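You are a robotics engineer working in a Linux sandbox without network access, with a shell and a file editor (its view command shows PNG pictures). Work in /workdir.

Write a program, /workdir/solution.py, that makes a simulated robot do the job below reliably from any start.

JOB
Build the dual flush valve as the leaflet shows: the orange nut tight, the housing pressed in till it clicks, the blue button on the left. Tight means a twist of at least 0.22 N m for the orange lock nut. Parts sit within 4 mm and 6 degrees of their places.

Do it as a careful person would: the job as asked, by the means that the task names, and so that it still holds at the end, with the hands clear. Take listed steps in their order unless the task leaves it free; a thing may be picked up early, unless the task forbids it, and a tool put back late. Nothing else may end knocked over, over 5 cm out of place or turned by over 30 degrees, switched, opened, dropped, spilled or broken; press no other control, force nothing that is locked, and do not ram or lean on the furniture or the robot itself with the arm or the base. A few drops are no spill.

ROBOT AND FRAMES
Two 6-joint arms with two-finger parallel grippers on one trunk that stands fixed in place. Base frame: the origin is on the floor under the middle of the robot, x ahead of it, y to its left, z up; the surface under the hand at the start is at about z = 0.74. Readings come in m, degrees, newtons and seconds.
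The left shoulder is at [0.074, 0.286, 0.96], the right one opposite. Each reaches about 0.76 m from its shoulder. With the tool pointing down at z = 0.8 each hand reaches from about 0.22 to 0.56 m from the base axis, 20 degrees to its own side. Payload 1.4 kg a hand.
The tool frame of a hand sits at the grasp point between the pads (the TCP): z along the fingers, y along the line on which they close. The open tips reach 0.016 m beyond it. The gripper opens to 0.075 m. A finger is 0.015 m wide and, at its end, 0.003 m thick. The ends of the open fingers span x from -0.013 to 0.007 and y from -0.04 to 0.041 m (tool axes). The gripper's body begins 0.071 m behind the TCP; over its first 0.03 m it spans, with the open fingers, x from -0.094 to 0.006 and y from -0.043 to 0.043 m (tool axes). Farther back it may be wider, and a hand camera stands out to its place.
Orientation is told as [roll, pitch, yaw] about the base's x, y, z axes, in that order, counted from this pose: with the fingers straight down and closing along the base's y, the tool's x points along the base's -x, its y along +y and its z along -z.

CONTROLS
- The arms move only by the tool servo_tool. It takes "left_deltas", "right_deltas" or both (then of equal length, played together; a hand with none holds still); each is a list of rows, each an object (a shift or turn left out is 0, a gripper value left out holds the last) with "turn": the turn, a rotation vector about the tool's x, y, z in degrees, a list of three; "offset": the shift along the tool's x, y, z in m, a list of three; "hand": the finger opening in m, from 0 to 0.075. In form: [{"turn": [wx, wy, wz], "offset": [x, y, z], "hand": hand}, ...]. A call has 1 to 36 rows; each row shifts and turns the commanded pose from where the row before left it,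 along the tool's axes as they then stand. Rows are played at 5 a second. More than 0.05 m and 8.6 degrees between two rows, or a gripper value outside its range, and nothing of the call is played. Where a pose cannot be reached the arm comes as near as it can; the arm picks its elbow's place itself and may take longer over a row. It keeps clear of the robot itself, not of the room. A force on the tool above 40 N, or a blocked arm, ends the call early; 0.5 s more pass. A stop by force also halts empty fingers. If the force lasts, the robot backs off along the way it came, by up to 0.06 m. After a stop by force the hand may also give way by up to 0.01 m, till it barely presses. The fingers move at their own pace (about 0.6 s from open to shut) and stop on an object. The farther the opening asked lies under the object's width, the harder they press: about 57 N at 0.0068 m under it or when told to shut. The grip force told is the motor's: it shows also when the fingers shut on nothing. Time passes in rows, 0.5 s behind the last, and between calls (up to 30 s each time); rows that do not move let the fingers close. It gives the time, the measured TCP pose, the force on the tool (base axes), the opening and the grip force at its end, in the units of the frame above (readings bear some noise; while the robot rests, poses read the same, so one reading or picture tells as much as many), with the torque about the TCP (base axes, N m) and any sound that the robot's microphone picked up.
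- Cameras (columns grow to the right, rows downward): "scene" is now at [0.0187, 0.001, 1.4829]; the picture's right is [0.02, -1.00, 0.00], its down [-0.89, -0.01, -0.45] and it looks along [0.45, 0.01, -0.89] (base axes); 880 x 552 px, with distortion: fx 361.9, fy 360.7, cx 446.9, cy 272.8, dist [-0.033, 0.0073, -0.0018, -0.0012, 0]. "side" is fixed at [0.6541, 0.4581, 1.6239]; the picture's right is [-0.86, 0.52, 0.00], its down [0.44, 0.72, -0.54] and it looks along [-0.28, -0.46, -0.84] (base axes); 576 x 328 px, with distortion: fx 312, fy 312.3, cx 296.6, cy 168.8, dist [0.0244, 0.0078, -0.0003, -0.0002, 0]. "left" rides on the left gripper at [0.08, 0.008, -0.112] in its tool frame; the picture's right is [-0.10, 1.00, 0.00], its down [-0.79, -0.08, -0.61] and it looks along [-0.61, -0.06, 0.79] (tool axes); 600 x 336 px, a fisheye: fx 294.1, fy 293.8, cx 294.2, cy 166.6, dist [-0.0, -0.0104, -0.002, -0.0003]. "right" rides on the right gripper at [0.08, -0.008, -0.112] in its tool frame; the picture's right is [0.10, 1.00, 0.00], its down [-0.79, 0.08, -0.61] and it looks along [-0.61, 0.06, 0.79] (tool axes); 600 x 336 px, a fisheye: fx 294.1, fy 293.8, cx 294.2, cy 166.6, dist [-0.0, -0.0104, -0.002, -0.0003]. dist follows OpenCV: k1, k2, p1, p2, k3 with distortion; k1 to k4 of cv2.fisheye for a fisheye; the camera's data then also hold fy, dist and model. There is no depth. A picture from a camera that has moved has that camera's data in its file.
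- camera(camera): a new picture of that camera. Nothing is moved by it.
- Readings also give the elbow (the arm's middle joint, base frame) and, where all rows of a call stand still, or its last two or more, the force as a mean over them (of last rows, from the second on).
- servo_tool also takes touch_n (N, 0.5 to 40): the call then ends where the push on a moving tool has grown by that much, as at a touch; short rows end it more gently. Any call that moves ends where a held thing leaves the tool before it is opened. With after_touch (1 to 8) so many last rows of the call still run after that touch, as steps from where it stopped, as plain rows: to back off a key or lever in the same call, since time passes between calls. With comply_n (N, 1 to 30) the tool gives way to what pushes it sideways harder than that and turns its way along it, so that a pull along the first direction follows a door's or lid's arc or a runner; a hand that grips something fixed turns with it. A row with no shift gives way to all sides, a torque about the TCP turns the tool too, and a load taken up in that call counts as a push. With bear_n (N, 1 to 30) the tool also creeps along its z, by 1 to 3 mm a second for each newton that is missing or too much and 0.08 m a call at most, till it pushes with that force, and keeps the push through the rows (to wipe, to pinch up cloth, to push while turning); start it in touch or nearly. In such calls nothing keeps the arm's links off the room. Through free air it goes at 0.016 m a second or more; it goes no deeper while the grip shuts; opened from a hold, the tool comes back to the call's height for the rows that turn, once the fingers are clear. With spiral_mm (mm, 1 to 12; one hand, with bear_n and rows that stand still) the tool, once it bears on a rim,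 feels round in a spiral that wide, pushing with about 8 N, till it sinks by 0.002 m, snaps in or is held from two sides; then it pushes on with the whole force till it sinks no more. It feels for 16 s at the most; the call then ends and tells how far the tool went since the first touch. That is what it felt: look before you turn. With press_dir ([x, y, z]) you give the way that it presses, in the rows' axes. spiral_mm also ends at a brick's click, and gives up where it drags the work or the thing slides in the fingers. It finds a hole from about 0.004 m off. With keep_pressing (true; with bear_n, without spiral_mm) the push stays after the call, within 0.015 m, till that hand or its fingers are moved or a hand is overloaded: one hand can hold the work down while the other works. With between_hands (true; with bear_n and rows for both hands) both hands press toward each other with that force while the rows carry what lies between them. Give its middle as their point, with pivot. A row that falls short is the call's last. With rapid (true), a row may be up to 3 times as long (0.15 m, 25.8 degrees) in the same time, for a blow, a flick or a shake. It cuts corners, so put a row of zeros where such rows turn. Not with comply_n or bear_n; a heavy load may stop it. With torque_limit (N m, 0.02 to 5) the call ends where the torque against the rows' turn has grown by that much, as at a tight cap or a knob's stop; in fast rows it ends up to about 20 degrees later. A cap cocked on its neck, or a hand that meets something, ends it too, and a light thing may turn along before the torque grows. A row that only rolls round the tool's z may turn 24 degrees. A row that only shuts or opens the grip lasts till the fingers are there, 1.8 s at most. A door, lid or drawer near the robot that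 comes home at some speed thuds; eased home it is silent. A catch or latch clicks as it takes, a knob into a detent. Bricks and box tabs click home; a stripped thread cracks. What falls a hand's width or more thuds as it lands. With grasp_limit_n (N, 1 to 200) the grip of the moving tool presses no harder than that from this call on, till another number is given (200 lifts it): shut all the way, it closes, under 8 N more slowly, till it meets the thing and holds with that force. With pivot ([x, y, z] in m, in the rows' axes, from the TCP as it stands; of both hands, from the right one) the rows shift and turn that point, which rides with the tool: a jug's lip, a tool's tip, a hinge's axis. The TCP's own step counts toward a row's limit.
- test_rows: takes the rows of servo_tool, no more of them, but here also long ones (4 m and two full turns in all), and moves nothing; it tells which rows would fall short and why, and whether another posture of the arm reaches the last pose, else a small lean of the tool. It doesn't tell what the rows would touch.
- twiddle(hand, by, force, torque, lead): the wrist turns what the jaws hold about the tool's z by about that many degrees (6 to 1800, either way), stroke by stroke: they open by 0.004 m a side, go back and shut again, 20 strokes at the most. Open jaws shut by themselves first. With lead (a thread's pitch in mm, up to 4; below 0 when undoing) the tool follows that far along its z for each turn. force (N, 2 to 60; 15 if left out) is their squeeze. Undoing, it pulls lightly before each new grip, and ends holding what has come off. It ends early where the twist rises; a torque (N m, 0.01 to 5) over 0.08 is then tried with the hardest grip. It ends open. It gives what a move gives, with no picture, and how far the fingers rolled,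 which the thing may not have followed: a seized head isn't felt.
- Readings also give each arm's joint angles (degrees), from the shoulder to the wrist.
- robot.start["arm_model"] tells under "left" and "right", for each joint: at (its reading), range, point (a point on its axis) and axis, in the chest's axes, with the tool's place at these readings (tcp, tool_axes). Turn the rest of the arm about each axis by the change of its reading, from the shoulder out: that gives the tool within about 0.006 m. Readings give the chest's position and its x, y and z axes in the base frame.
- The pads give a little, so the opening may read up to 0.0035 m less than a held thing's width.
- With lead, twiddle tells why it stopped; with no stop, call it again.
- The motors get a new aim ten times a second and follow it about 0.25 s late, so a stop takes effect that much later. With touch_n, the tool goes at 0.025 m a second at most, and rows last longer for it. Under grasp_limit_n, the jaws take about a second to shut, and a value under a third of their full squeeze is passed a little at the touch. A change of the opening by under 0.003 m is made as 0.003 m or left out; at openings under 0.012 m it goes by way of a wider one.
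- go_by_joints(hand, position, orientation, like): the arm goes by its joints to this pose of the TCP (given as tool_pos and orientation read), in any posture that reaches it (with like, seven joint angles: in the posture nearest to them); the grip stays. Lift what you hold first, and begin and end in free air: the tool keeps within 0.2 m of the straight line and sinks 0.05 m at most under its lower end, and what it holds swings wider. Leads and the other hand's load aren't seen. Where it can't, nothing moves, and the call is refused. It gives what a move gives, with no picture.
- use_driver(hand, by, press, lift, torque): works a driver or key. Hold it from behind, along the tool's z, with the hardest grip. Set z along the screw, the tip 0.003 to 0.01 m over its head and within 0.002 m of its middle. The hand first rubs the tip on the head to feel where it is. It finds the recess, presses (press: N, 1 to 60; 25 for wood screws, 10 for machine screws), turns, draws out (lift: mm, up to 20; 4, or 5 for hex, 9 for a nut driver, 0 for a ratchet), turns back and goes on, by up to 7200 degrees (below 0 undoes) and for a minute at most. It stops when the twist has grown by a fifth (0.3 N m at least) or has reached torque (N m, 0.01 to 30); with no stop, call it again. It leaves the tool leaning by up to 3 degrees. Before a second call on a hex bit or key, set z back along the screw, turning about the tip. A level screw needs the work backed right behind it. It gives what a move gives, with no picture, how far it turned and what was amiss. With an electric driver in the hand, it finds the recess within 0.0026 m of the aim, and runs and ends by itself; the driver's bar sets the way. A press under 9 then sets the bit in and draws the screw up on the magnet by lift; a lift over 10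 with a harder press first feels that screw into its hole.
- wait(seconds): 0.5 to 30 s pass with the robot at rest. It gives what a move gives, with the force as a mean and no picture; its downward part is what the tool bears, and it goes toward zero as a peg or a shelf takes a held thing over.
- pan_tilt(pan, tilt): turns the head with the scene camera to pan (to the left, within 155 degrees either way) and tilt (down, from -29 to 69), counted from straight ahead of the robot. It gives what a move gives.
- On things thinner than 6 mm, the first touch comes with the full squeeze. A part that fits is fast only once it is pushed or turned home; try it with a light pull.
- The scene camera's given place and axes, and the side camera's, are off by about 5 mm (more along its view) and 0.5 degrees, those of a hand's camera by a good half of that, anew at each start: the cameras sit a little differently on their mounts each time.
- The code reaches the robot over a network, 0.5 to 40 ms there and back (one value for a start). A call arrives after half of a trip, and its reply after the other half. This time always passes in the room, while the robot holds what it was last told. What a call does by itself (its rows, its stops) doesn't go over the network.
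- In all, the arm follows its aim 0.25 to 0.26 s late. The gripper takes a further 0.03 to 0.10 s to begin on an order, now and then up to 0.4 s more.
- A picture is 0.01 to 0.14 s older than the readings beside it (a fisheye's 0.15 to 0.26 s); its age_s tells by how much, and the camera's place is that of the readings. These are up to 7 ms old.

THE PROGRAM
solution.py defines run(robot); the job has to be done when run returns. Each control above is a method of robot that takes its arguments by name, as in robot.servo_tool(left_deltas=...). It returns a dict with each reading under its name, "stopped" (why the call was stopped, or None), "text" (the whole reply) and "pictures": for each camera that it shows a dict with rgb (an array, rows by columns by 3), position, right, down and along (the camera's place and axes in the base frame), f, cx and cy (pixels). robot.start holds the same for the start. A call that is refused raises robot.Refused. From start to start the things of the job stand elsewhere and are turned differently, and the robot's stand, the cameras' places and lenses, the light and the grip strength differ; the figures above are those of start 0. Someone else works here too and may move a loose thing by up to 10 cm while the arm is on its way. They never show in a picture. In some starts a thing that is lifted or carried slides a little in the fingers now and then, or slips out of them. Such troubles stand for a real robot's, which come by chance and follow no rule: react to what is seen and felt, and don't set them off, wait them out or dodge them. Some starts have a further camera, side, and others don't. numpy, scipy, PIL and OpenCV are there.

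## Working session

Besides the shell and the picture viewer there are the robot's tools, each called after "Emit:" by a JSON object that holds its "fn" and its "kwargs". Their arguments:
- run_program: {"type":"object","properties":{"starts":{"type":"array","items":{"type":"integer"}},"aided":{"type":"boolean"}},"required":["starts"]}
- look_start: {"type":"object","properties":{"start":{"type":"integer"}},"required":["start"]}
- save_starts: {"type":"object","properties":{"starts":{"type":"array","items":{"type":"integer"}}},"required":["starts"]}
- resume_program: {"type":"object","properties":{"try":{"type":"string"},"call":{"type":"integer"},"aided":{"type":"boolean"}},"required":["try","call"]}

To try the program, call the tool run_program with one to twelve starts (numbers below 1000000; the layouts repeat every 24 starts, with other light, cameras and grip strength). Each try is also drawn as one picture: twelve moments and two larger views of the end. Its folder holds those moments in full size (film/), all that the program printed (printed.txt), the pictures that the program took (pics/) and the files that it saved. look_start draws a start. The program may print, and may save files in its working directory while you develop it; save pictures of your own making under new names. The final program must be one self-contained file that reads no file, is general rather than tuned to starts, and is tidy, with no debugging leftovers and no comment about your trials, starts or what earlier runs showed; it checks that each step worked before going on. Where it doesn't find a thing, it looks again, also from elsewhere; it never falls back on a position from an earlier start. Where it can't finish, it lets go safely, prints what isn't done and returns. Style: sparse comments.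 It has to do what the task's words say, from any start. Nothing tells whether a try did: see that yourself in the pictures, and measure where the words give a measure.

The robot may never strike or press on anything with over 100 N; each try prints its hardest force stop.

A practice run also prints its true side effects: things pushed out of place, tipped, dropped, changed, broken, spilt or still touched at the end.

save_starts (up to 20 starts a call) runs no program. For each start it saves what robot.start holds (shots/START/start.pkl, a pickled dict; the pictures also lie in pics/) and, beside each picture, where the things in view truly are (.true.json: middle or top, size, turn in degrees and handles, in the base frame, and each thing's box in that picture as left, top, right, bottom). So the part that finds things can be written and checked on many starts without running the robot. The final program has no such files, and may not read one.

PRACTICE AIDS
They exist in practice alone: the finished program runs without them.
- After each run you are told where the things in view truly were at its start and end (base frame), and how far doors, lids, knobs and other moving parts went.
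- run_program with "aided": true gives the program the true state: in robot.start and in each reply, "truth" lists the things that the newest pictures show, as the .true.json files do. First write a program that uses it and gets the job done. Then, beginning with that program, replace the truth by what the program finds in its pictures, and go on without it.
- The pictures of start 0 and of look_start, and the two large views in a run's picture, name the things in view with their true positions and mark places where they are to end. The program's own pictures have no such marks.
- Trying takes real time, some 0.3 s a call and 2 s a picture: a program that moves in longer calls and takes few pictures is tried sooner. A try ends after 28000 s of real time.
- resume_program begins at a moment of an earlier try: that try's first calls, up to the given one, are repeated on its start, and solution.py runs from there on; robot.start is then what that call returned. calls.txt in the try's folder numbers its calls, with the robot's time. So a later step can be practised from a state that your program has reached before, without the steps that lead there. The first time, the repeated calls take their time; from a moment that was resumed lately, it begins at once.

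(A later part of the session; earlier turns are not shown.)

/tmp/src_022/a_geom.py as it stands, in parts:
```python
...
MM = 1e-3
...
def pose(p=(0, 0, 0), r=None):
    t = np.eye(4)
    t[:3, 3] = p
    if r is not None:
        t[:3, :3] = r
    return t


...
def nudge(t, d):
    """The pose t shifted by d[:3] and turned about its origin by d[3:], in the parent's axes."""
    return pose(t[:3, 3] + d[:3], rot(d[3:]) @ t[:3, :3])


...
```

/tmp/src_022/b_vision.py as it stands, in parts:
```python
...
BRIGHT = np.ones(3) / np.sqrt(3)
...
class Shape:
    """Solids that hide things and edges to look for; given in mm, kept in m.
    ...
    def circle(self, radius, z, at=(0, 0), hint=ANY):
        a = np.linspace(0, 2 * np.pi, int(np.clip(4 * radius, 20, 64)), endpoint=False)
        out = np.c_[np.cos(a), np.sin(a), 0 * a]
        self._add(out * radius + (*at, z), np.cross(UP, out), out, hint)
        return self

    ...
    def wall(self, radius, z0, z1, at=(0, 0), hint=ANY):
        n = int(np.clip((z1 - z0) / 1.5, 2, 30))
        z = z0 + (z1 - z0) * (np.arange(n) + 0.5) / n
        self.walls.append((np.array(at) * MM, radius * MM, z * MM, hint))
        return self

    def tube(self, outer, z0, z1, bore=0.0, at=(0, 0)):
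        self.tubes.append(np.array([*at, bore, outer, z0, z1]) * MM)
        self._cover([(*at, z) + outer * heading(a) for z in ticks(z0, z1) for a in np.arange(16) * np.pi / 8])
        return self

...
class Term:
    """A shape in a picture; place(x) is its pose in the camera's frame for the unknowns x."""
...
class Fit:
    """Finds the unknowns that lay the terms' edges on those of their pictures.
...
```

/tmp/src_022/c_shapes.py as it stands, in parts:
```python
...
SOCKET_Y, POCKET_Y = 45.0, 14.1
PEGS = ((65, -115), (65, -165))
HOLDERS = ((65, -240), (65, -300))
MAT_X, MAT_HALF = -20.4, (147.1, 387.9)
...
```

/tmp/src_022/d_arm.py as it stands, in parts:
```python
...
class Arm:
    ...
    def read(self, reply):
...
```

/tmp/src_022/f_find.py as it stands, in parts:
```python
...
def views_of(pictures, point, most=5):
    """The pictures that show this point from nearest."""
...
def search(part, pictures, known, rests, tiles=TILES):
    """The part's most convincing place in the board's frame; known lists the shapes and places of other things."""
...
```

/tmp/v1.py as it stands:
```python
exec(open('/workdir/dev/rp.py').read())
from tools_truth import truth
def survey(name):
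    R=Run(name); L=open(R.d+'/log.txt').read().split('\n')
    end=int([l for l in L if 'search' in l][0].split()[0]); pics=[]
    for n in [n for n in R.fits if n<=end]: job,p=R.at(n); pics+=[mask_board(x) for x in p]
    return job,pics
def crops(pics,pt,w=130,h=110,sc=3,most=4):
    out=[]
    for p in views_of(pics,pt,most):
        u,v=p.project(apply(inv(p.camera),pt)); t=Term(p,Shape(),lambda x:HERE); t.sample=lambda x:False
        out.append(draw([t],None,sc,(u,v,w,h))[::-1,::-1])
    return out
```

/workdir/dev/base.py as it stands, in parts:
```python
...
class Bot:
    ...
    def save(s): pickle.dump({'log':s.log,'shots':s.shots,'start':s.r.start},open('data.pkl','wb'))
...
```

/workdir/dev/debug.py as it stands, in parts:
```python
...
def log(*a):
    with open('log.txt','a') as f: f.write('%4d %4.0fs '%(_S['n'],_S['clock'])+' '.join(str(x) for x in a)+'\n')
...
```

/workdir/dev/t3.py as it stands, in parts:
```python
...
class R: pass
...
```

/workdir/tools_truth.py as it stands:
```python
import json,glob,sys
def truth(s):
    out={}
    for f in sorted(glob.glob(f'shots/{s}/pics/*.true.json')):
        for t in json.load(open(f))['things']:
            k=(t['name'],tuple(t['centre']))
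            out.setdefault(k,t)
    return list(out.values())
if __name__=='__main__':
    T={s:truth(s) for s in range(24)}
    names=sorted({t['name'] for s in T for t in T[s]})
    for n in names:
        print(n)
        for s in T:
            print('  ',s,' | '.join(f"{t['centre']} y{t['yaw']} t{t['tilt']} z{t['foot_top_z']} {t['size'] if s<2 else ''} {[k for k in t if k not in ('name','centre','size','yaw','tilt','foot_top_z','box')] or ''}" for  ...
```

```bash
cd /workdir; cat dev/l.sh; for s in 28 41 27 44; do echo "== $s"; grep -n "INSERT bridge\|RELEASE bridge\|TROUBLE\|DONE bridge" runs/022_start$s/log.txt | cut -c1-100 | head -8; done
```

```text
#!/bin/bash
# l.sh RUN from to [grep -v pattern]
awk -v a=${2:-0} -v b=${3:-99999} '($1+0>=a && $1+0<=b)' /workdir/runs/$1/log.txt | grep -v "CHECKP\|^$\|${4:-XXXX}" | sed 's/  */ /g; s/\[ /[/g; s/\. /  /g; s/\.\]/]/g; s/-0 /0 /g; s/  */ /g; s/ [0-9]*s / /; s/true mid/T/; s/ push $//; s/glide \(left\|right\) miss/g/' | cut -c1-${W:-150}
== 28
942: 723 1329s INSERT bridge
999: 763 1384s RELEASE bridge
1008: 767 1390s TROUBLE it is not in its place
1049: 811 1507s TROUBLE there is no way to grip it
1089: 853 1648s TROUBLE there is no way to grip it
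1130: 895 1776s TROUBLE there is no way to grip it
1171: 937 1914s TROUBLE there is no way to grip it
1211: 979 2055s TROUBLE there is no way to grip it
== 41
159: 115  278s TROUBLE it cannot be set in as it is held
959: 731 1434s INSERT bridge
1034: 784 1503s RELEASE bridge
1042: 788 1508s TROUBLE it is not in its place
1084: 831 1625s TROUBLE there is no way to grip it
1124: 873 1756s TROUBLE there is no way to grip it
1164: 915 1881s TROUBLE there is no way to grip it
1205: 957 2006s TROUBLE there is no way to grip it
== 27
207: 154  295s TROUBLE there is no way to grip it
972: 709 1456s INSERT bridge
1036: 756 1520s RELEASE bridge
1043: 760 1526s TROUBLE it is not in its place
1066: 778 1566s INSERT bridge
1102: 803 1601s RELEASE bridge
1109: 807 1606s DONE bridge [  0.4   0.5 140.6   0.6   0.1 179.1] off 0.7 true mid [  0.   0. 146.] 
== 44
62:  47  150s TROUBLE the fingers missed it
81:  57  167s TROUBLE the fingers missed it
174: 127  268s TROUBLE it cannot be made out in the fingers
237: 189  423s TROUBLE the fingers missed it
258: 205  450s TROUBLE the fingers missed it
279: 216  472s TROUBLE the fingers missed it
1133: 853 1618s TROUBLE the left arm was held up: stopped in row 7 (left hand): the held thing left 
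1191: 909 1772s INSERT bridge
```

```bash
cd /workdir; W=170 dev/l.sh 022_start28 742 767 "fit \|leg"; echo; W=170 dev/l.sh 022_start41 768 788 "fit \|leg"; echo;  W=170 dev/l.sh 022_start27 748 760 "fit \|leg"
```

```text
 742 g [1.1 0.5 3.8 0.5 -0.3 -0.1] [1.5 0.7 148.5 -0.3 -0.5 179.3] F [-4.2 -1.3 3.1] push 3
 743 g [0.6 0 2.6 0.3 -0.3 0 ] [1 0.2 147.6 -0.3 -0.3 179.3] F [0.6 -0.1 9.8] push 6
 746 wide bridge 0.42
 746 bridge 351/0.46/0.44 [1.2 3.2 150.2 -0.7 -6.4 179.8] T [1 2 156] tilt 7 yaw -90.0 err [0.1 0.5 -0.4]
 746 CENTRE bridge 
 747 g [0.7 1.5 4.6 0.8 -0.5 0 ] [2.5 3.5 154.8 -0.5 -0.8 178.9] F [-11.6 -4.3 -2.4]
 750 settle 3 2.8 [2.2 1.7 3.8 0.5 -0.6 0.1]
 752 bridge 358/0.51/0.45 [5.1 3.2 154.4 -0.9 -1.1 178.8] T [5 2 160] tilt 3 yaw -91.0 err [0 1.1 -0.1]
 753 g [1.8 1 1.5 0.5 -0.2 -0.1] [5.9 3.8 156 -0.2 -0.5 178.9] F [-9.9 -3.5 0.1]
 756 settle 3 0.7 [-0.7 0.2 1.6 0.2 -0.1 0.7]
 758 bridge 358/0.51/0.46 [3.6 2.1 155.1 -0.5 -0.2 179.7] T [3 2 160] tilt 2 yaw -90.0 err [0.6 0.1 0.6]
 759 g [-0.3 1.1 2 0 0 0 ] [3.7 2.8 157 0 0 177.8] F [1 -0.3 -1.1]
 761 settle 2 0.6 [0.6 0 2.4 -0.4 -0.1 -0.7]
 763 bridge 360/0.51/0.49 [5.3 1 155.8 -0.2 0.4 177.1] T [5 0 161] tilt 2 yaw -93.0 err [0.3 1 0.3]
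 763 RELEASE bridge
 763 LET_GO bridge 0.0494
 764 REPLY None heard: thud
 764 fingers right 50.0 -> 50.0 0.1
 765 g [0.3 0.9 1.6 0 -0.3 0 ] F [-0.8 -0.7 2.6]
 767 wide bridge 0.17
 767 MISSING bridge
 767 LOSE bridge
 767 TROUBLE it is not in its place
 767 RECOVER bridge 
 767 INSTALL bridge 
 767 SURVEY

 768 wide bridge 0.41
 768 bridge 309/0.45/0.36 [3.8 2.1 148.9 -1.1 8 0 ] T [3 4 154] tilt 9 yaw 90.0 err [0.7 -1.2 0.4]
 768 CENTRE bridge 
 769 g [3.4 1.9 8.1 0.3 -1.4 0.2] [3.9 3.2 157 -1.4 -0.3 -0.3] F [10 3.4 3.2]
 772 settle 3 2.7 [2.5 1 5.3 0.1 -1 0.1]
 774 bridge 345/0.46/0.43 [3.2 3.4 155.5 -1.5 -0.2 -0.4] T [2 4 161] tilt 4 yaw 90.0 err [1.1 -0.7 0 ]
 775 g [0.7 2.1 2 0.3 -0.3 0.2] [0.3 2.4 157.5 -0.3 -0.3 0.7] F [-10.5 -1.5 -2.2]
 778 settle 3 1.2 [-1.1 -0.3 2 -0.2 0.2 0.1]
 780 bridge 347/0.44/0.41 [-2.3 -0.6 156 0.1 0.3 0.7] T [-3 0 161] tilt 2 yaw 91.0 err [0.7 -0.6 0.5]
 781 g [-1.2 -0.3 0.7 -0.1 0.3 0 ] [-3 -2.1 156.7 0.3 0.1 2.8] F [-10.3 -1.3 -1.8]
 782 settle 1 0.5 [0.2 -0.3 0.6 0 -0.2 0.7]
 784 bridge 339/0.46/0.43 [-1.6 -3.7 155.7 -0.3 0.1 3.5] T [-2 -3 161] tilt 2 yaw 93.0 err [0.3 -0.7 0.2]
 784 RELEASE bridge
 784 LET_GO bridge 0.0494
 785 fingers right 50.0 -> 50.2 0.1
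 786 g [-1.5 -1.7 0.6 0 0.1 -0.1] F [-10.8 -1 -4.3]
 788 wide bridge 0.19
 788 MISSING bridge
 788 LOSE bridge
 788 TROUBLE it is not in its place
 788 RECOVER bridge 
 788 INSTALL bridge 
 788 SURVEY

 749 settle 3 1.0 [1 -0.1 -0.8 0.2 0 0 ]
 751 bridge 315/0.38/0.33 [0 -1 149.1 0.1 6.6 -179.5] T [-1 0 154] tilt 8 yaw -90.0 err [1 -0.4 0.5]
 752 g [1.9 1.9 6.2 0.5 -0.9 0.1] [1.1 2.2 155.3 -0.9 -0.5 -179 ] F [6.4 4.7 2.4]
 754 settle 2 0.3 [0.3 0 -0.1 0 0.1 0 ]
 756 bridge 300/0.43/0.34 [-0.5 -0.9 148.7 -0.4 7 -179.7] T [-2 0 154] tilt 8 yaw -90.0 err [1.4 -0.3 0.1]
 756 RELEASE bridge
 756 LET_GO bridge 0.0494
 757 fingers right 50.0 -> 50.4 0.1
 758 g [-0.3 -0.5 -3 -0.4 0.8 0 ] F [-0.5 0.9 -3.5]
 760 wide bridge 0.41
 760 bridge 411/0.42/0.40 [1.3 1.6 148.1 1.4 7.9 -179.7] T [0 3 154] tilt 8 yaw -89.0 err [1.4 -0.7 -0.5]
 760 TROUBLE it is not in its place
 760 RECOVER bridge 
```

```bash
cd /workdir; cat > dev/tries.py <<'EOF'
"""Per insertion try: alignment at the plunge, guides, and the first look afterwards."""
import sys,re,glob
run,name=sys.argv[1],sys.argv[2]
for d in sorted(glob.glob('/workdir/runs/%s_start*'%run)):
    L=[re.sub(r' +',' ',l) for l in open(d+'/log.txt')]; cur=None; last={}
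    for i,l in enumerate(L):
        m=re.match(r' ?(\d+) \S+ ([a-z ]+) \d+/\S+ (\[.*?\])(.*)',l)
        if m: last[m[2]]=(m[3],m[4].replace('true mid','T').strip())
        if 'ALIGN ' in l: cur=l.split('ALIGN ')[1].strip()
        if ' aligned ' in l and cur.startswith(name):
            key=[k for k in last if cur.startswith(k)][0]; pre=dict(last)
            post=next((x for x in L[i:] if re.match(r' ?\d+ \S+ %s \d+/'%key,x)),'')
            post=re.search(r'(\[.*?\])',post); 
            g={'bridge':['left leg','right leg'],'button h':['bridge']}.get(name,['button housing'] if 'button' in name else [])
            print(d.split('start')[1],l.split()[0],'al',l.split('aligned')[1].strip(),'| e',pre[key][1].split('err')[-1],'|',' '.join(pre[k][0]+(pre[k][1].split('err')[-1] if len(g)==1 else '') for k in g if k in pre),'=>',post and post[1])
EOF
python dev/tries.py 022 bridge | sed 's/\[ /[/g; s/\. / /g; s/  */ /g; s/ 19 / /g' | cut -c1-190
```

```text
24 762 al [0.9 0.5 3.4 0.7 -0.8 -0.6] | e [0.4 0.2 -0.1] | [0 45 -1.5 -0.1 45.2] [-0.2 -45.2 0.3 -0 29.9] => [4.3 0.3 141.7 -0.7 -0 179.8]
26 748 al [0.8 0.3 6.7 0.4 1.4 -0 ] | e [0.1 0.6 0.2] | [-0.1 45.2 0.4 0.2 29.9] [-0.1 -45.2 -1.1 0 30.2] => [-3.5 2.8 141.7 0.6 -0.4 -1.3]
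27 728 al [0.2 0.7 7.1 0.2 0.1 0.2] | e [0.8 -0.4 0.6] | [-0.2 44.8 -1.3 1 30.3] [-0.2 -45 0.3 -0.1 45.1] => [1.2 -0.1 148.9 -0.2 7 -179.7]
28 736 al [0.3 -0.2 3.9 0.1 0.2 0.5] | e [-0.3 0.4 0.4] | [0.2 45.2 1.2 0.2 30.1] [-0.2 -45.1 -0 0.2 45 ] => [1.2 3.2 150.2 -0.7 -6.4 179.8]
29 728 al [0.5 -0.4 5.4 -0.6 -0.6 -0 ] | e [0.5 1.2 0.9] | [-0.2 45.1 0.2 0.3 30.1] [-0.2 -45.2 18.9 0.1 0.2 30.2] => [3.6 2.6 150 1.2 8 -179.1]
31 727 al [0 0.4 5.8 0.1 0.7 -0.5] | e [1 0.2 0.1] | [-0 45.2 18.9 0.6 0.2 15 ] [0.2 -44.8 18.9 0.2 -0.1 30 ] => [1 -0.7 141.6 -0.6 -0.2 -179.7]
37 678 al [0.9 -1 6.4 -0 -0.1 -0 ] | e [0.7 0.7 0.9] | [-0.2 45 18.9 0.4 0.6 30 ] [0.2 -44.8 -1.5 -0.2 45.1] => [5.9 -5.7 150.4 -2.1 6.1 -1.1]
41 758 al [0.6 -0.3 5.1 -0.9 0 0.4] | e [0.2 -0.2 0.6] | [0.2 45.2 -0.1 0.5 29.9] [-0.2 -45.2 -0.2 0.4 30.1] => [3.8 2.1 148.9 -1.1 8 -0 ]
42 747 al [0.4 0.2 5.3 -1.2 2.4 0.3] | e [0.4 -0.5 -0.3] | [-0.2 45.2 0.6 0.3 30 ] [-0 -45.2 18.9 0.1 0.2 30 ] => [2.1 -0.6 141.6 -0.5 -0.3 179.6]
43 742 al [0 -0.5 6.7 0.8 1.5 0.8] | e [0.7 0.4 0.2] | [0.2 44.8 18.9 0.5 0.8 30.1] [-0.2 -45 -0.9 0.1 30.2] => [-0.5 1.6 142.1 0 0.7 -0.5]
44 939 al [0.4 -0.2 4.7 -1.1 -0 -0.1] | e [-0.1 0.6 0.2] | [0.2 44.9 0.4 0.4 29.9] [-0.2 -45 0.1 0.1 30.1] => [-2.1 -0.4 141 1 0.2 -0 ]
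47 704 al [0.6 0.3 4.4 0 0.1 -0.5] | e [0.5 0.9 0.9] | [0.2 45.2 -0.4 0.5 29.9] [-0 -45.2 0.2 -0 45.1] => [1.8 0.3 141.8 -0.7 0.2 180 ]
```

```bash
cd /workdir; grep -n "TROUBLE\|DONE \(bridge\|button\|blue b\|green b\)\|heard" runs/022_start29/log.txt | cut -d: -f2- | cut -c1-130 | head -14; echo; grep -n "TROUBLE\|DONE \(bridge\|button\|blue b\|green b\)\|heard" runs/022_start37/log.txt | cut -d: -f2- | cut -c1-130 | head -14
```

```text
  46  141s TROUBLE the fingers missed it
 754 1412s DONE bridge [  1.    0.9 140.6   0.6   0.1 179.3] off 1.4 true mid [  0.   0. 146.] tilt 0 yaw 91.0 err [1.1 0.9 0.1] c
 825 1519s REPLY None heard: snap
 842 1534s DONE button housing [   0.3   -0.   144.     0.4    0.1 -179.3] off 0.5 true mid [  0.   0. 156.] tilt 0 yaw -88.0 err 
 918 1643s DONE blue button [  1.6  14.6 130.   -2.4   0.   88.8] off 1.2 true mid [ -1.  14. 154.] tilt 0 yaw -179.0 err [ 1.6  0
1050 1822s TROUBLE it cannot be made out in the fingers
1051 1824s REPLY stopped in row 2 (right hand): the force on the tool passed its limit at 64 N (the readings are from after the st
1052 1824s TROUBLE the right arm was held up: stopped in row 2 (right hand): the force on the tool passed its limit at 64 N (the r
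1057 1844s TROUBLE it is not where it was
1249 2141s TROUBLE it is not in its place
1292 2262s TROUBLE there is no way to grip it
1334 2373s TROUBLE there is no way to grip it
1376 2484s TROUBLE there is no way to grip it
1418 2605s TROUBLE there is no way to grip it

 707 1350s DONE bridge [  1.2   0.8 140.6   0.2  -0.   -0.8] off 1.5 true mid [  1.   1. 146.] tilt 0 yaw -90.0 err [ 0.2 -0.2  0.
 707 1350s TROUBLE there is no way to grip it
 752 1478s TROUBLE there is no way to grip it
 756 1510s TROUBLE the left arm was held up: no room
 799 1620s TROUBLE there is no way to grip it
 856 1793s TROUBLE it cannot be set in as it is held
1007 2013s TROUBLE it is not in its place
1382 2451s TROUBLE it does not go in
1383 2453s REPLY None heard: thud
1386 2456s DONE button housing [ -0.7   0.3 144.    0.    0.   -0.2] off 0.8 true mid [-76.  -1.  14.] tilt 41 yaw 91.0 err [ 75.3
1455 2554s TROUBLE it is not in its place
1475 2598s TROUBLE it is not in its place
1499 2648s TROUBLE it is not in its place
1518 2692s TROUBLE it is not in its place
```

```bash
cd /workdir; W=165 dev/l.sh 022_start29 960 1052 "fit \|settle\| g \[" | tail -48
```

```text
 987 green button 134/0.37/0.29 [-0.8 15.6 159.6 0.8 -1 87.8] T [-1 21 186] tilt 63 yaw -178.0 err [0.5 -5.9 -2.4]
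 987 button housing 215/0.35/0.28 [-3.3 15.9 145.2 -3.4 5.6 178.2] T [-3 37 162] tilt 8 yaw -90.0 err [-1.1 -20 -4.8]
 993 aligned [0.7 0.9 5.4 -2.1 -0.6 -1 ]
 993 PLUNGE green button 0.1560
 995 plunged [-4.6 4 160 -0.4 2.4 87.1] F [-0.9 -8.2 9.8]
 995 DRIVE green button 0.1490 
 996 g [4.4 -5.7 3.8 -0.1 0 -0.8] [-0.9 -1.9 160.3 0 0.1 87.4] F [6.3 3.3 4 ] push 0
 997 g [3.1 -5.3 0.4 -0.2 0.3 -0.5] [-2.2 -1.4 157.3 0.3 0.2 87.7] F [-6.6 -8 5.8] push 3
 998 g [2.8 -5.9 2.4 -0.2 0.5 -0.6] [-2.5 -2 156.2 0.5 0.2 87.6] F [0.9 -3.4 8.9] push 3
 999 g [3.1 -8.3 0.3 -0.7 0.7 -0.8] [-2.3 -4.4 153 0.7 0.7 87.4] F [-0.6 -5.3 10.1] push 6
1000 g [4.2 -8 3.9 -0.3 0.5 -0.9] [-1.2 -4.1 153.4 0.5 0.3 87.3] F [6.2 -1.1 11.5] push 3
1001 g [4.9 -8.4 1.8 -0.4 0.4 -1 ] [-0.5 -4.5 151.7 0.4 0.3 87.3] F [4.8 -2.1 14.6] push 6
1002 g [5.3 -8.6 3.2 -0.4 0.3 -1.1] [-0.1 -4.8 151.4 0.3 0.3 87.2] F [-1.1 -5.9 12.3] push 6
1005 wide green button 0.38
1005 wide button housing 0.33
1005 green button 144/0.39/0.31 [-0.1 -6 153 0.6 0 87.3] T [-1 6 182] tilt 69 yaw -178.0 err [1.2 -12 -5 ]
1005 button housing 205/0.40/0.32 [-5.6 24.2 144.2 1 5.9 178.5] T [-2 24 159] tilt 2 yaw -93.0 err [-3.4 1.5 -2.8]
1005 THREAD green button 0.1420 0.1380
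1005 ALIGN green button 0.1420
1007 wide green button 0.29
1007 wide button housing 0.27
1007 green button 144/0.40/0.29 [0 -6.1 153.1 0.5 0 87.4] T [-1 5 182] tilt 69 yaw -178.0 err [1.3 -11.1 -4.9]
1007 button housing 205/0.38/0.35 [-5.5 24.1 144.2 1.3 5.8 178.3] T [-2 24 159] tilt 2 yaw -93.0 err [-3.2 1.4 -2.8]
1008 g [6.6 -15.5 5.6 -0.9 1 -2.2] [1.2 -3 153.6 1 0.9 86.1] F [-9.4 -14.1 2.9]
1016 wide button housing 0.31
1016 green button 128/0.41/0.30 [-1 13.7 157.5 -0.7 -1.6 90.3] T [-1 19 185] tilt 65 yaw -176.0 err [-0.3 -6 -3.6]
1016 button housing 214/0.31/0.29 [-5.5 13.9 145.3 1.1 5.8 178.6] T [-4 35 161] tilt 7 yaw -90.0 err [-1.2 -19.9 -3.7]
1017 g [8.7 -1.9 12 1.3 -1 -0.6] [3.6 0.3 160 -1 -1.2 88.1] F [9.1 3.8 5.9]
1025 wide button housing 0.36
1025 green button 101/0.44/0.27 [-0.7 -0.5 153.2 -0.7 -1.2 89.7] T [-3 9 182] tilt 68 yaw -177.0 err [2 -10 -4.8]
1025 button housing 215/0.33/0.33 [-5.4 4.6 146.3 -1.6 10.3 179.1] T [-5 27 159] tilt 3 yaw -89.0 err [-0.8 -20.2 -0.8]
1026 g [6.4 -0.3 8.4 1.1 -0.6 -0.2] [0.5 -5.4 156.4 -0.7 -1.1 88.8] F [6.5 1.6 4.3]
1034 green button 99/0.41/0.30 [-4.2 -3.7 152.9 0.3 -1.7 89.8] T [-5 7 181] tilt 70 yaw -176.0 err [0.9 -11.4 -4.1]
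1034 button housing 210/0.32/0.32 [-9.3 4.7 146.2 -1.2 10.4 179.8] T [-7 26 159] tilt 2 yaw -89.0 err [-2.6 -19.1 -0.9]
1042 wide button housing 0.30
1042 green button 94/0.44/0.26 [-9.4 -3.1 151.3 0.9 -0.4 89 ] T [-9 7 180] tilt 70 yaw -177.0 err [-0.1 -10.2 -4.7]
1042 button housing 206/0.29/0.26 [-7.3 5 146.2 -0.9 10.5 -179.7] T [-11 26 158] tilt 1 yaw -90.0 err [3.5 -18.8 0 ]
1050 wide green button 0.15
1050 button housing 110/0.28/0.27 [-5.7 4.5 146.2 -0.8 10.2 -179.7] T [-10 25 158] tilt 2 yaw -91.0 err [4.1 -18.3 0.2]
1050 MISSING green button
1050 TROUBLE it cannot be made out in the fingers
1050 RECOVER green button 
1050 RELEASE green button
1050 LET_GO green button 0.0610
1051 REPLY stopped in row 2 (right hand): the force on the tool passed its limit at 64 N (the readings are from after the stop); the commanded pose is now the measur
1052 RESET right
1052 TROUBLE the right arm was held up: stopped in row 2 (right hand): the force on the tool passed its limit at 64 N (the readings are from after the stop); the com
1052 RECOVER green button 
```

```bash
cd /workdir; W=165 dev/l.sh 022_start29 918 986 "fit \|settle\| g \[" | grep -v "glide\| g \[" | tail -42
```

```text
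 918 blue button 139/0.51/0.51 [1.6 14.6 130.6 -2.4 0 88.8] T [-1 14 154] tilt 0 yaw -179.0 err [1.6 0.6 0.6]
 918 button housing 275/0.49/0.49 [0.3 0.5 144 0.3 0.1 180 ] T [0 0 156] tilt 0 yaw -88.0 err [0.4 0.5 0.1]
 918 DONE blue button [1.6 14.6 130 -2.4 0 88.8] off 1.2 T [-1 14 154] tilt 0 yaw -179.0 err [1.6 0.6 0 ] cpu 139 real 3160
 918 INSTALL green button 
 918 FETCH green button
 918 PICK green button right [[0.5 -0.06 0.8 ] az 0 t 50] 0.0224
 922 wide green button 0.50
 922 green button 106/0.49/0.49 [43.8 -192.5 0.2 0 0 -1.5] T [48 -191 24] tilt 0 yaw 88.0 err [-4.2 -1.5 0.2]
 924 wide green button 0.49
 924 green button 109/0.48/0.48 [43.5 -192.6 0.3 0 0 -2.4] T [48 -191 24] tilt 0 yaw 88.0 err [-4.5 -1.6 0.3]
 926 wide green button 0.47
 926 green button 107/0.49/0.46 [43.3 -192.4 0.3 0 0 -2.7] T [48 -191 24] tilt 0 yaw 88.0 err [-4.7 -1.4 0.3]
 928 fingers right 0.0 -> 22.5 15.7
 930 wide green button 0.27
 930 green button 93/0.32/0.21 [35.6 -195.1 104.1 5.8 1.2 -2.6] T [38 -190 126] tilt 18 yaw 92.0 err [0.1 -4.5 2 ]
 930 INSERT green button
 930 PRESENT green button
 931 OBSERVE green button 
 932 THREAD green button 0.1560 0.1490
 932 ALIGN green button 0.1560
 934 wide green button 0.27
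 934 green button 162/0.32/0.27 [2.6 -22.5 191.4 0.9 0.6 88.1] T [2 -17 213] tilt 24 yaw -176.0 err [1 -5.3 2.3]
 934 button housing 230/0.61/0.61 [0.1 0.1 144 0.3 0.1 -179.6] T [0 0 156] tilt 0 yaw -88.0 err [0.2 0.1 0.1]
 937 green button 163/0.36/0.28 [3.1 -13.5 176.9 -0.1 -0.4 90 ] T [2 -9 199] tilt 24 yaw -174.0 err [1.1 -4.6 1.9]
 937 button housing 237/0.61/0.61 [0.3 0.2 144 0.1 0 -179.5] T [0 0 156] tilt 0 yaw -88.0 err [0.3 0.2 0.1]
 946 green button 162/0.37/0.31 [5 -11.4 168 -1 -0.3 90.5] T [3 -6 190] tilt 25 yaw -174.0 err [1.6 -5.5 2 ]
 946 button housing 227/0.51/0.47 [3 3.2 143.9 0.3 -0.3 -179.7] T [2 4 156] tilt 1 yaw -88.0 err [1.1 -0.9 0 ]
 955 wide green button 0.29
 955 green button 153/0.35/0.26 [2.8 -9.4 165.9 0.5 -0.9 89.5] T [2 -1 188] tilt 35 yaw -176.0 err [1 -8.8 1.9]
 955 button housing 227/0.43/0.42 [0.5 4.6 144 0 -0.2 -179.5] T [0 13 156] tilt 0 yaw -88.0 err [0.5 -8.4 0.1]
 963 wide green button 0.28
 963 wide button housing 0.49
 963 green button 134/0.35/0.26 [1.7 -7.3 159.8 2.5 -2 90.2] T [1 2 184] tilt 52 yaw -175.0 err [1.8 -10.1 -0.2]
 963 button housing 211/0.50/0.48 [-1.1 18.9 144.2 0.2 0.1 -178.9] T [-2 19 156] tilt 1 yaw -88.0 err [0.9 0 0.3]
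 971 wide green button 0.27
 971 wide button housing 0.40
 971 green button 132/0.37/0.28 [1.6 5.3 161.3 0.3 -2.2 91 ] T [0 12 186] tilt 53 yaw -175.0 err [1.7 -7.6 -0.7]
 971 button housing 211/0.42/0.41 [-1.1 28.3 144.3 -2.1 4.2 -179.5] T [-3 28 158] tilt 3 yaw -88.0 err [1.4 1.2 -1.7]
 979 wide green button 0.27
 979 wide button housing 0.20
 979 green button 156/0.33/0.27 [2.2 19 163.1 -1 -2.1 89.5] T [-1 23 188] tilt 56 yaw -176.0 err [2.8 -4.9 -0.9]
 979 button housing 216/0.21/0.20 [-0.1 27.5 144.4 -2.1 4.1 179.5] T [-3 38 162] tilt 8 yaw -87.0 err [2.4 -9.7 -5.6]
```

```bash
cd /workdir/runs/022_start29; python - <<'EOF'
from PIL import Image
ims=[Image.open('o%04d.jpg'%n) for n in (922,926,930)]
W=sum(i.width for i in ims); o=Image.new('RGB',(W,600)); x=0
for i in ims: o.paste(i,(x,0)); x+=i.width
o.resize((W*3//4,450)).save('/workdir/view/a.png')
EOF
```

```text
(no output)
```

View /workdir/view/a.png

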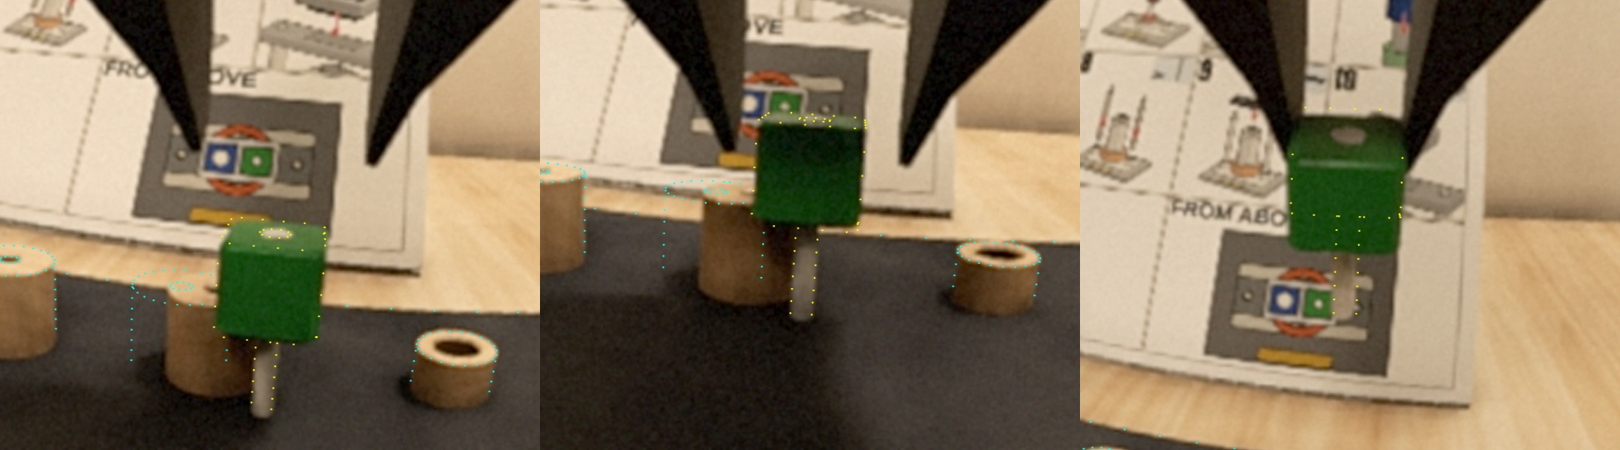

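```bash
cd /workdir; cat > dev/picks.py <<'EOF'
"""Errors at the last look before each grip, and the first looks in hand."""
import sys,re,glob,numpy as np
run=sys.argv[1]; pat=sys.argv[2] if len(sys.argv)>2 else ''
for d in sorted(glob.glob('/workdir/runs/%s_start*'%run)):
    L=[re.sub(r' +',' ',l.replace('[ ','[')).strip() for l in open(d+'/log.txt')]
    for i,l in enumerate(L):
        m=re.match(r'(\d+) \S+ PICK ([a-z ]+) (left|right) .*az (\S+) t (\S+)\]',l)
        if not m or not re.search(pat,m[2]): continue
        pre=[];post=[];grip=None
        for x in L[i+1:]:
            if 'PICK' in x or 'TROUBLE' in x and not grip: break
            if ' fingers ' in x and grip is None: grip=x.split('->')[1].split()[0]
            f=re.match(r'\d+ \S+ %s \d+/\S+/(\S+) .*tilt (\S+) .*err \[(.*)\]'%m[2],x)
            if f: (post if grip else pre).append((float(f[1]),int(f[2]),np.array(f[3].split(),float)))
            if len(post)==2: break
        if not pre: continue
        a=np.radians(float(m[4])); R=np.array([[np.cos(a),np.sin(a),0],[-np.sin(a),np.cos(a),0],[0,0,1]])
        print(d.split('start')[1],m[1].rjust(4),m[2][:9].ljust(9),m[3][0],'az',m[4].rjust(4),'t',m[5].rjust(3),'tr %.2f'%pre[-1][0],'err',(R@pre[-1][2]).round(1),'w',grip,'|',' '.join('%.2f/%d'%p[:2] for p in post))
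EOF
python dev/picks.py 022 "button$|seal" | sed 's/\[ */[/; s/  */ /g' | grep -v "^37 \(14[6-9]\|1[56]\)"
```

```text
24 36 red seal l az -0 t 10 tr 0.53 err [-0.4 0. 0.6] w 19.0 | 0.54/1 0.47/2
24 1238 blue butt r az 65 t 20 tr 0.55 err [0.5 -0.8 0.1] w 22.5 | 0.43/0 0.42/0
24 1286 green but r az 37 t 20 tr 0.53 err [0.7 -0.6 -0.1] w 22.5 | 0.45/1 0.49/2
26 36 red seal l az -45 t 20 tr 0.43 err [-0.5 -0.1 0.5] w 17.8 | 0.30/1 0.43/2
26 968 blue butt r az 62 t 40 tr 0.42 err [2.2 -2.6 0.3] w 22.4 | 0.39/2 0.53/1
26 1021 green but l az -34 t 50 tr 0.42 err [5.6 1. 0.3] w 22.7 | 0.50/2 0.44/6
26 1090 green but r az -91 t -30 tr 0.53 err [-0.1 -0.4 0.9] w 22.4 | 0.43/3 0.43/3
27 36 red seal r az 75 t 10 tr 0.54 err [-0.3 0.3 0.8] w 18.0 | 0.36/1 0.34/3
27 888 blue butt r az 44 t 20 tr 0.49 err [1.3 0. 0.1] w 22.3 | 0.38/1 0.40/2
27 939 green but r az 28 t 20 tr 0.42 err [1.1 0.1 0.1] w 22.5 | 0.45/1 0.42/3
28 36 red seal r az 30 t 20 tr 0.57 err [-0.1 -0.3 0.3] w 18.7 | 0.38/1 0.43/1
29 36 red seal l az 0 t 20 tr 0.49 err [-0.1 0.4 0.4] w 31.5 | 
29 48 red seal l az -30 t 20 tr 0.48 err [-0.4 0.7 0.5] w 19.0 | 0.45/0 0.42/2
29 842 blue butt l az -20 t 20 tr 0.48 err [-2.4 -2.2 0.1] w 22.5 | 0.46/2 0.45/1
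29 918 green but r az 0 t 50 tr 0.46 err [-4.7 -1.4 0.3] w 22.5 | 0.21/18 0.27/24
29 1099 green but r az 132 t -29 tr 0.58 err [4.4 4.6 -0.3] w 22.5 | 0.45/90 0.52/1
31 36 red seal l az 30 t 10 tr 0.52 err [-0.4 1.1 0.5] w 17.8 | 0.34/1 0.44/1
31 810 blue butt r az 64 t 60 tr 0.71 err [0.9 -1. -0.3] w 0.8 | 
37 36 red seal r az 60 t 10 tr 0.60 err [0.1 0.2 0.3] w 16.8 | 0.44/1 0.42/2
37 1386 blue butt r az 66 t 40 tr 0.45 err [-0.6 -0.6 0.3] w 22.2 | 0.39/1 0.44/1
37 1455 blue butt l az -86 t 9 tr 0.52 err [-1.4 0.6 1.1] w 22.4 | 0.50/5 0.38/5
41 36 red seal r az 30 t 10 tr 0.54 err [-0.7 0.2 0.6] w 17.0 | 0.35/1 0.40/1
42 36 red seal l az 15 t 10 tr 0.42 err [-0.3 0.9 0.7] w 19.0 | 0.35/1 0.38/2
42 1155 blue butt r az 47 t 60 tr 0.54 err [0.6 0. -0.3] w 22.4 | 0.53/2 0.47/3
42 1224 green but l az -31 t 20 tr 0.48 err [0.2 -0.2 0. ] w 22.4 | 0.37/1 0.41/0
43 36 red seal l az -45 t 20 tr 0.42 err [-0.6 0. 0.5] w 17.6 | 0.38/1 0.42/2
43 868 blue butt r az 55 t 40 tr 0.45 err [-0.2 -0. 0. ] w 22.9 | 0.23/8 0.42/1
43 959 green but l az -26 t 50 tr 0.44 err [0.8 -0.6 0.1] w 22.3 | 0.45/3 0.45/6
43 1149 green but r az 88 t 77 tr 0.41 err [-0.9 -1. -1.4] w 27.2 | 
43 1162 green but l az 84 t -26 tr 0.53 err [0.8 -1.7 1.7] w 22.5 | 0.60/5 0.46/5
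44 36 red seal l az -15 t 30 tr 0.51 err [-0.3 0. 0.5] w 27.0 | 
44 49 red seal l az -45 t 30 tr 0.54 err [-1.6 1.7 0.4] w 27.4 | 
44 59 red seal l az 30 t 40 tr 0.43 err [-1.3 -0.2 0.8] w 26.2 | 0.30/1 0.34/6
44 175 red seal r az 30 t 24 tr 0.41 err [0. 0.1 0.3] w 28.9 | 
44 191 red seal r az 0 t 21 tr 0.43 err [0.3 0.1 -0.2] w 33.8 | 
44 207 red seal r az 60 t 24 tr 0.37 err [1. 0.8 -0.4] w 33.4 | 
44 218 red seal r az -30 t 20 tr 0.44 err [0.3 -0.2 -0.3] w 23.2 | 0.45/5 0.39/5
44 1004 blue butt r az 2 t 30 tr 0.61 err [0.3 -0.3 0.1] w 22.4 | 0.50/0 0.51/1
44 1098 green but r az -22 t 50 tr 0.46 err [0.7 -0.4 0.3] w 22.8 | 0.48/2 0.36/3
47 36 red seal r az 60 t 10 tr 0.56 err [-0.2 0.3 0.3] w None | 
47 53 red seal l az -45 t 10 tr 0.54 err [-1.4 0.4 0.3] w 17.9 | 0.38/1 0.42/2
47 776 blue butt r az 65 t 30 tr 0.50 err [0.7 -0.6 0.1] w 22.0 | 0.37/2 0.49/3
47 855 blue butt l az 0 t 17 tr 0.61 err [-2.6 1.2 1.4] w 22.0 | 0.33/2 0.45/2
47 873 green but r az 72 t 20 tr 0.44 err [0.6 -0.6 0.1] w 22.4 | 0.37/0 0.41/0
```

```bash
cd /workdir; grep "fingers" runs/022_start44/log.txt | head -14 | cut -c1-70 | paste - - ; grep "fingers" runs/022_start29/log.txt | head -4| cut -c1-70 | paste - -; W=165 dev/l.sh 022_start31 810 823 "fit "; W=165 dev/l.sh 022_start47 42 52 "fit " | cut -c1-150
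```

```text
   3   12s   fingers left 40.0 -> 39.9 0.1	   5   15s   fingers left 75.0 -> 74.9 0.0
   7   17s   fingers right 40.0 -> 39.9 0.0	   9   20s   fingers right 75.0 -> 74.9 0.1
  47  150s   fingers left 0.0 -> 27.0 5.1	  47  150s TROUBLE the fingers missed it
  48  152s   fingers left 41.0 -> 40.7 0.1	  57  167s   fingers left 0.0 -> 27.4 4.3
  57  167s TROUBLE the fingers missed it	  58  169s   fingers left 41.4 -> 41.4 0.1
  68  190s   fingers left 0.0 -> 26.2 5.9	 127  268s TROUBLE it cannot be made out in the fingers
 129  274s   fingers left 40.4 -> 40.7 0.1	 189  423s   fingers right 0.0 -> 28.9 3.0
   3   12s   fingers left 40.0 -> 40.0 0.1	   5   15s   fingers left 75.0 -> 75.0 0.1
   7   17s   fingers right 40.0 -> 40.0 0.0	   9   19s   fingers right 75.0 -> 75.0 0.1
 810 button housing 382/0.56/0.56 [-0.2 0.6 144.1 0.2 -0.1 179.9] T [0 1 156] tilt 0 yaw 90.0 err [-0.2 -0.4 0.2]
 810 DONE button housing [-0.2 0.6 144 0.2 -0.1 179.9] off 0.6 T [0 1 156] tilt 0 yaw 90.0 err [-0.2 -0.4 0.1] cpu 127 real 2924
 810 INSTALL blue button 
 810 FETCH blue button
 810 PICK blue button right [[0.62 0.02 0.8 ] az 64 t 60] 0.0224
 813 g [1.2 0.7 4.4 0.1 -0.3 0.2] F [1.3 0.4 4.3]
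 814 blue button 108/0.59/0.59 [112.4 -105.4 0.1 0 0 66.6] T [111 -106 24] tilt 0 yaw -113.0 err [1.4 0.6 0.1]
 815 g [1 0.8 2.8 0.1 -0.4 0.1] F [-11.4 -3 2.7]
 816 wide blue button 0.52
 816 blue button 114/0.50/0.50 [112.3 -104.9 -0.3 0 0 68.3] T [111 -106 24] tilt 0 yaw -113.0 err [1.3 1.1 -0.3]
 817 g [-3.7 -1.1 -1.6 -0.4 0.7 -0.3] F [-11.6 -4.4 2.1]
 818 blue button 70/0.71/0.71 [112.3 -105.6 -0.3 0 0 68.2] T [111 -106 24] tilt 0 yaw -113.0 err [1.3 0.4 -0.3]
 821 settle 3 0.6 [-0.6 0 -0.2 -1.5 0 -0.5]
 822 fingers right 0.0 -> 0.8 0.1
 822 TROUBLE the fingers missed it
 822 RECOVER blue button 
 823 fingers right 14.8 -> 14.7 0.1
 42 g [-1 1.5 1.9 0.2 0.1 0.1] F [-0.6 -0.9 1.9]
 43 red seal 132/0.56/0.56 [-97.4 53 -0.1 0 0 -0.1] T [-97 53 7] tilt 0 yaw -176.0 err [-0.4 0 0.3]
 49 settle 6 2.6 [-0.1 -0.6 -2.6 -0.4 -0.3 0.2]
 50 REPLY stopped in row 9 (right hand): the held thing left the tool; the commanded pose is now the measured one stopped in row 9 (right hand): the h
 51 RESET right
 51 TROUBLE the right arm was held up: stopped in row 9 (right hand): the held thing left the tool; the commanded pose is now the measured one
 51 RECOVER red seal 
 52 fingers right 31.5 -> 31.2 0.0
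```

```bash
cd /workdir; grep "fingers . *[a-z]* 0.0" runs/022_start44/log.txt | head -12 | cut -c1-60 | paste - - -; for s in 24 26 27 28 29 31 37 41 42 43 47; do grep -m1 "fingers [a-z]* 0.0" runs/022_start$s/log.txt | cut -c1-60; done | paste - - -; sed -n '46,49p' runs/022_start44/calls.txt | cut -c1-250; sed -n '49,52p' runs/022_start47/calls.txt | cut -c1-250
cd runs; python - <<'EOF'
from PIL import Image
ims=[Image.open(f) for f in ('022_start31/o0816.jpg','022_start31/o0818.jpg','022_start44/o0043.jpg' if __import__('os').path.exists('022_start44/o0043.jpg') else '022_start31/o0814.jpg')]
W=sum(i.width for i in ims); o=Image.new('RGB',(W,600)); x=0
for i in ims: o.paste(i,(x,0)); x+=i.width
o.resize((W*3//4,450)).save('/workdir/view/a.png')
EOF
```

```text
  47  150s   fingers left 0.0 -> 27.0 5.1	  57  167s   fingers left 0.0 -> 27.4 4.3	  68  190s   fingers left 0.0 -> 26.2 5.9
 189  423s   fingers right 0.0 -> 28.9 3.0	 205  450s   fingers right 0.0 -> 33.8 4.4	 216  472s   fingers right 0.0 -> 33.4 6.5
 225  494s   fingers right 0.0 -> 23.2 9.4	 272  566s   fingers right 0.0 -> 18.6 25.1	 322  640s   fingers right 0.0 -> 33.1 16.7
 368  716s   fingers right 0.0 -> 33.8 15.5	 421  803s   fingers left 0.0 -> 42.6 15.6	 464  874s   fingers left 0.0 -> 57.4 14.6
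  45  133s   fingers left 0.0 -> 19.0 5.8	  48  150s   fingers left 0.0 -> 17.8 5.5	  50  144s   fingers right 0.0 -> 18.0 5.2
  46  140s   fingers right 0.0 -> 18.7 5.1	  46  141s   fingers left 0.0 -> 31.5 2.9	  43  138s   fingers left 0.0 -> 17.8 5.0
  50  144s   fingers right 0.0 -> 16.8 8.4	  44  138s   fingers right 0.0 -> 17.0 8.4	  44  140s   fingers left 0.0 -> 19.0 5.2
  43  145s   fingers left 0.0 -> 17.6 6.4	  68  184s   fingers left 0.0 -> 17.9 4.7	
46 146.6 s servo_tool
47 149.7 s servo_tool
48 151.8 s servo_tool
49 154.8 s servo_tool
49 141.0 s servo_tool
50 144.8 s servo_tool
51 145.6 s go_by_joints
52 147.7 s servo_tool
```

View /workdir/view/a.png

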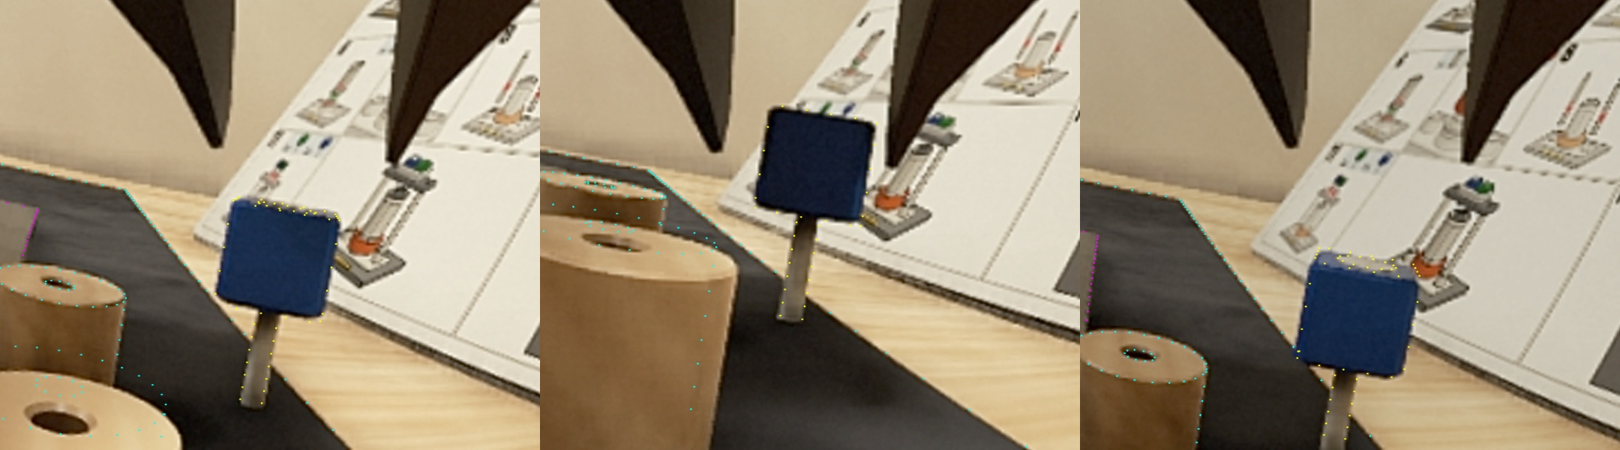

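```bash
cd /workdir; cat > /tmp/v8.py <<'EOF'
exec(open('/tmp/v1.py').read())
peg=Shape().circle(13,25.6).circle(2.9,25.6,(0,0),BRIGHT).wall(13,2,25.6).tube(13,0,25.6,2.9)
hol=Shape().circle(11.1,13.7).wall(11.1,1,13.7).tube(11.1,0,13.7,6.2)
for name in sys.argv[1:]:
    job,pics=survey(name); out=[]
    for sh,at in [(peg,a) for a in PEGS]+[(hol,a) for a in HOLDERS]:
        pl=pose(np.r_[at,0]*MM); views=views_of(pics,pl[:3,3])
        terms=[Term(p,sh,lambda x,p=p:inv(p.camera)@nudge(pl,x[:6])) for p in views]
        fit=Fit(terms,np.array([6*MM,6*MM,.5*MM,1e-5,1e-5,1e-5]),300); out.append('%s %.2f'%((fit.x[:3]/MM).round(1),fit.support))
    print(name,*out)
EOF
python /tmp/v8.py 022_start{24,26,27,28,29,31,37,41,42,43,44,47} | sed 's/  */ /g'
```

```text
022_start24 [-0.1 0. 0.2] 0.81 [ -0. -10.1 0.2] 0.80 [ 0.2 -0.1 -0.2] 0.64 [ 0.3 -0.5 -0.1] 0.63
022_start26 [0. 0. 0.1] 0.79 [ 0.1 -10. 0.1] 0.76 [ 0.1 -0.1 0. ] 0.64 [ 0.3 -0.3 -0.1] 0.61
022_start27 [0.1 0.1 0.2] 0.70 [ 0.1 -10. 0.2] 0.69 [-0. -0.2 -0. ] 0.56 [ 0.2 -0.5 -0.1] 0.50
022_start28 [0. 0. 0.1] 0.78 [ 0. -10. 0.1] 0.79 [ 0. -0.1 0. ] 0.64 [ 0.2 -0.3 -0.1] 0.59
022_start29 [ 0.2 -0. 0.2] 0.65 [ 0.2 -9.9 0.1] 0.53 [ 0. -0.1 -0. ] 0.60 [ 0.1 -0.2 -0.2] 0.59
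022_start31 [0. 0.1 0.1] 0.82 [ -0. -10. 0.2] 0.80 [ 0.1 -0.2 0.1] 0.64 [-0.1 -0.4 0.1] 0.59
022_start37 [0.1 0. 0.2] 0.79 [-0.1 -9.9 0.3] 0.69 [-0. -0.1 -0.1] 0.65 [ 0.1 -0.3 -0.1] 0.65
022_start41 [0.2 0.1 0. ] 0.66 [ 0. -9.9 0.1] 0.72 [-0.1 -0.2 -0. ] 0.58 [ 0.1 -0.3 -0. ] 0.56
022_start42 [-0. 0.2 0.3] 0.53 [ -0.1 -10.3 0.5] 0.65 [ 0.1 -0.3 0. ] 0.54 [-0.3 -0.5 0. ] 0.49
022_start43 [-0. 0. 0.1] 0.78 [ -0.1 -10.1 0.3] 0.77 [ 0.1 -0.1 0. ] 0.65 [ 0.2 -0.4 -0.1] 0.62
022_start44 [0. 0. 0.2] 0.33 [ 0. -10. 0.] 0.79 [-0. -0.2 0.2] 0.65 [ 0.2 -0.4 0. ] 0.59
022_start47 [0.1 0. 0.1] 0.76 [ 0. -10. 0.1] 0.77 [ 0. -0.2 -0.1] 0.64 [ 0.2 -0.3 -0.1] 0.60
```

```bash
cd /workdir; sed -i 's/PEGS = ((65, -115), (65, -165))/PEGS = ((65, -115), (65, -175))/; s/HOLDERS = ((65, -240), (65, -300))/HOLDERS = ((65, -240), (65, -300))/' src/c_shapes.py; W=150 dev/l.sh 022_start44 59 75 "fit " | head -22; cd runs/022_start44; ls o00[67]*; python - <<'EOF'
from PIL import Image
import glob
fs=sorted(glob.glob('o006*.jpg')+glob.glob('o007*.jpg'))
ims=[Image.open(f) for f in fs[2:5]]
W=sum(i.width for i in ims); o=Image.new('RGB',(W,600)); x=0
for i in ims: o.paste(i,(x,0)); x+=i.width
o.resize((W*3//5,360)).save('/workdir/view/a.png')
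EOF
```

```text
 59 g [-4.7 0.8 -12.7 0.4 1.6 0 ] F [-8.5 0.8 -1 ]
 59 INSTALL red seal 
 59 FETCH red seal
 59 PICK red seal left [[0.63 0.14 0.77] az 30 t 40] 0.0240
 61 g [-0.8 -0.6 0.4 -0.1 0.1 -0.3] F [0.3 -0.2 2.8]
 62 red seal 140/0.64/0.64 [122.9 217.1 0 0 0 0 ] T [123 217 7] tilt 0 yaw 63.0 err [-0.1 0.1 0.4]
 63 g [0.2 0.7 0.3 -0.1 0.1 0 ] F [0.9 0.8 3.6]
 64 wide red seal 0.53
 64 red seal 140/0.52/0.52 [122.7 216.7 0.2 0 0 0 ] T [123 217 7] tilt 0 yaw 63.0 err [-0.3 -0.3 0.6]
 65 g [-0.2 1.6 0.3 0.2 0.1 0.1] F [-0.6 1.6 2.9]
 66 wide red seal 0.44
 66 red seal 136/0.45/0.43 [122 216.2 0.4 0 0 0 ] T [123 217 7] tilt 0 yaw 63.0 err [-1 -0.8 0.8]
 67 settle 1 0.5 [0 -0.4 -0.5 -0.2 0.6 -0.8]
 68 fingers left 0.0 -> 26.2 5.9
 69 g [2.6 -2.7 1.3 -0.6 -0.6 -0.2] [125.2 212.6 111.8 -0.6 0.6 -0.2] F [3.2 -1.6 2.1]
 70 wide red seal 0.29
 70 red seal 137/0.34/0.30 [132.8 213.5 111 -5.2 3.7 -0.3] T [126 214 119] tilt 1 yaw 65.0 err [6.1 0 -0.7]
 70 INSERT red seal
 70 PRESENT red seal
 71 OBSERVE red seal 
 72 THREAD red seal 0.0700 0.0308
 72 ALIGN red seal 0.0700
o0062.jpg
o0064.jpg
o0066.jpg
o0070.jpg
o0074.jpg
o0077.jpg
```

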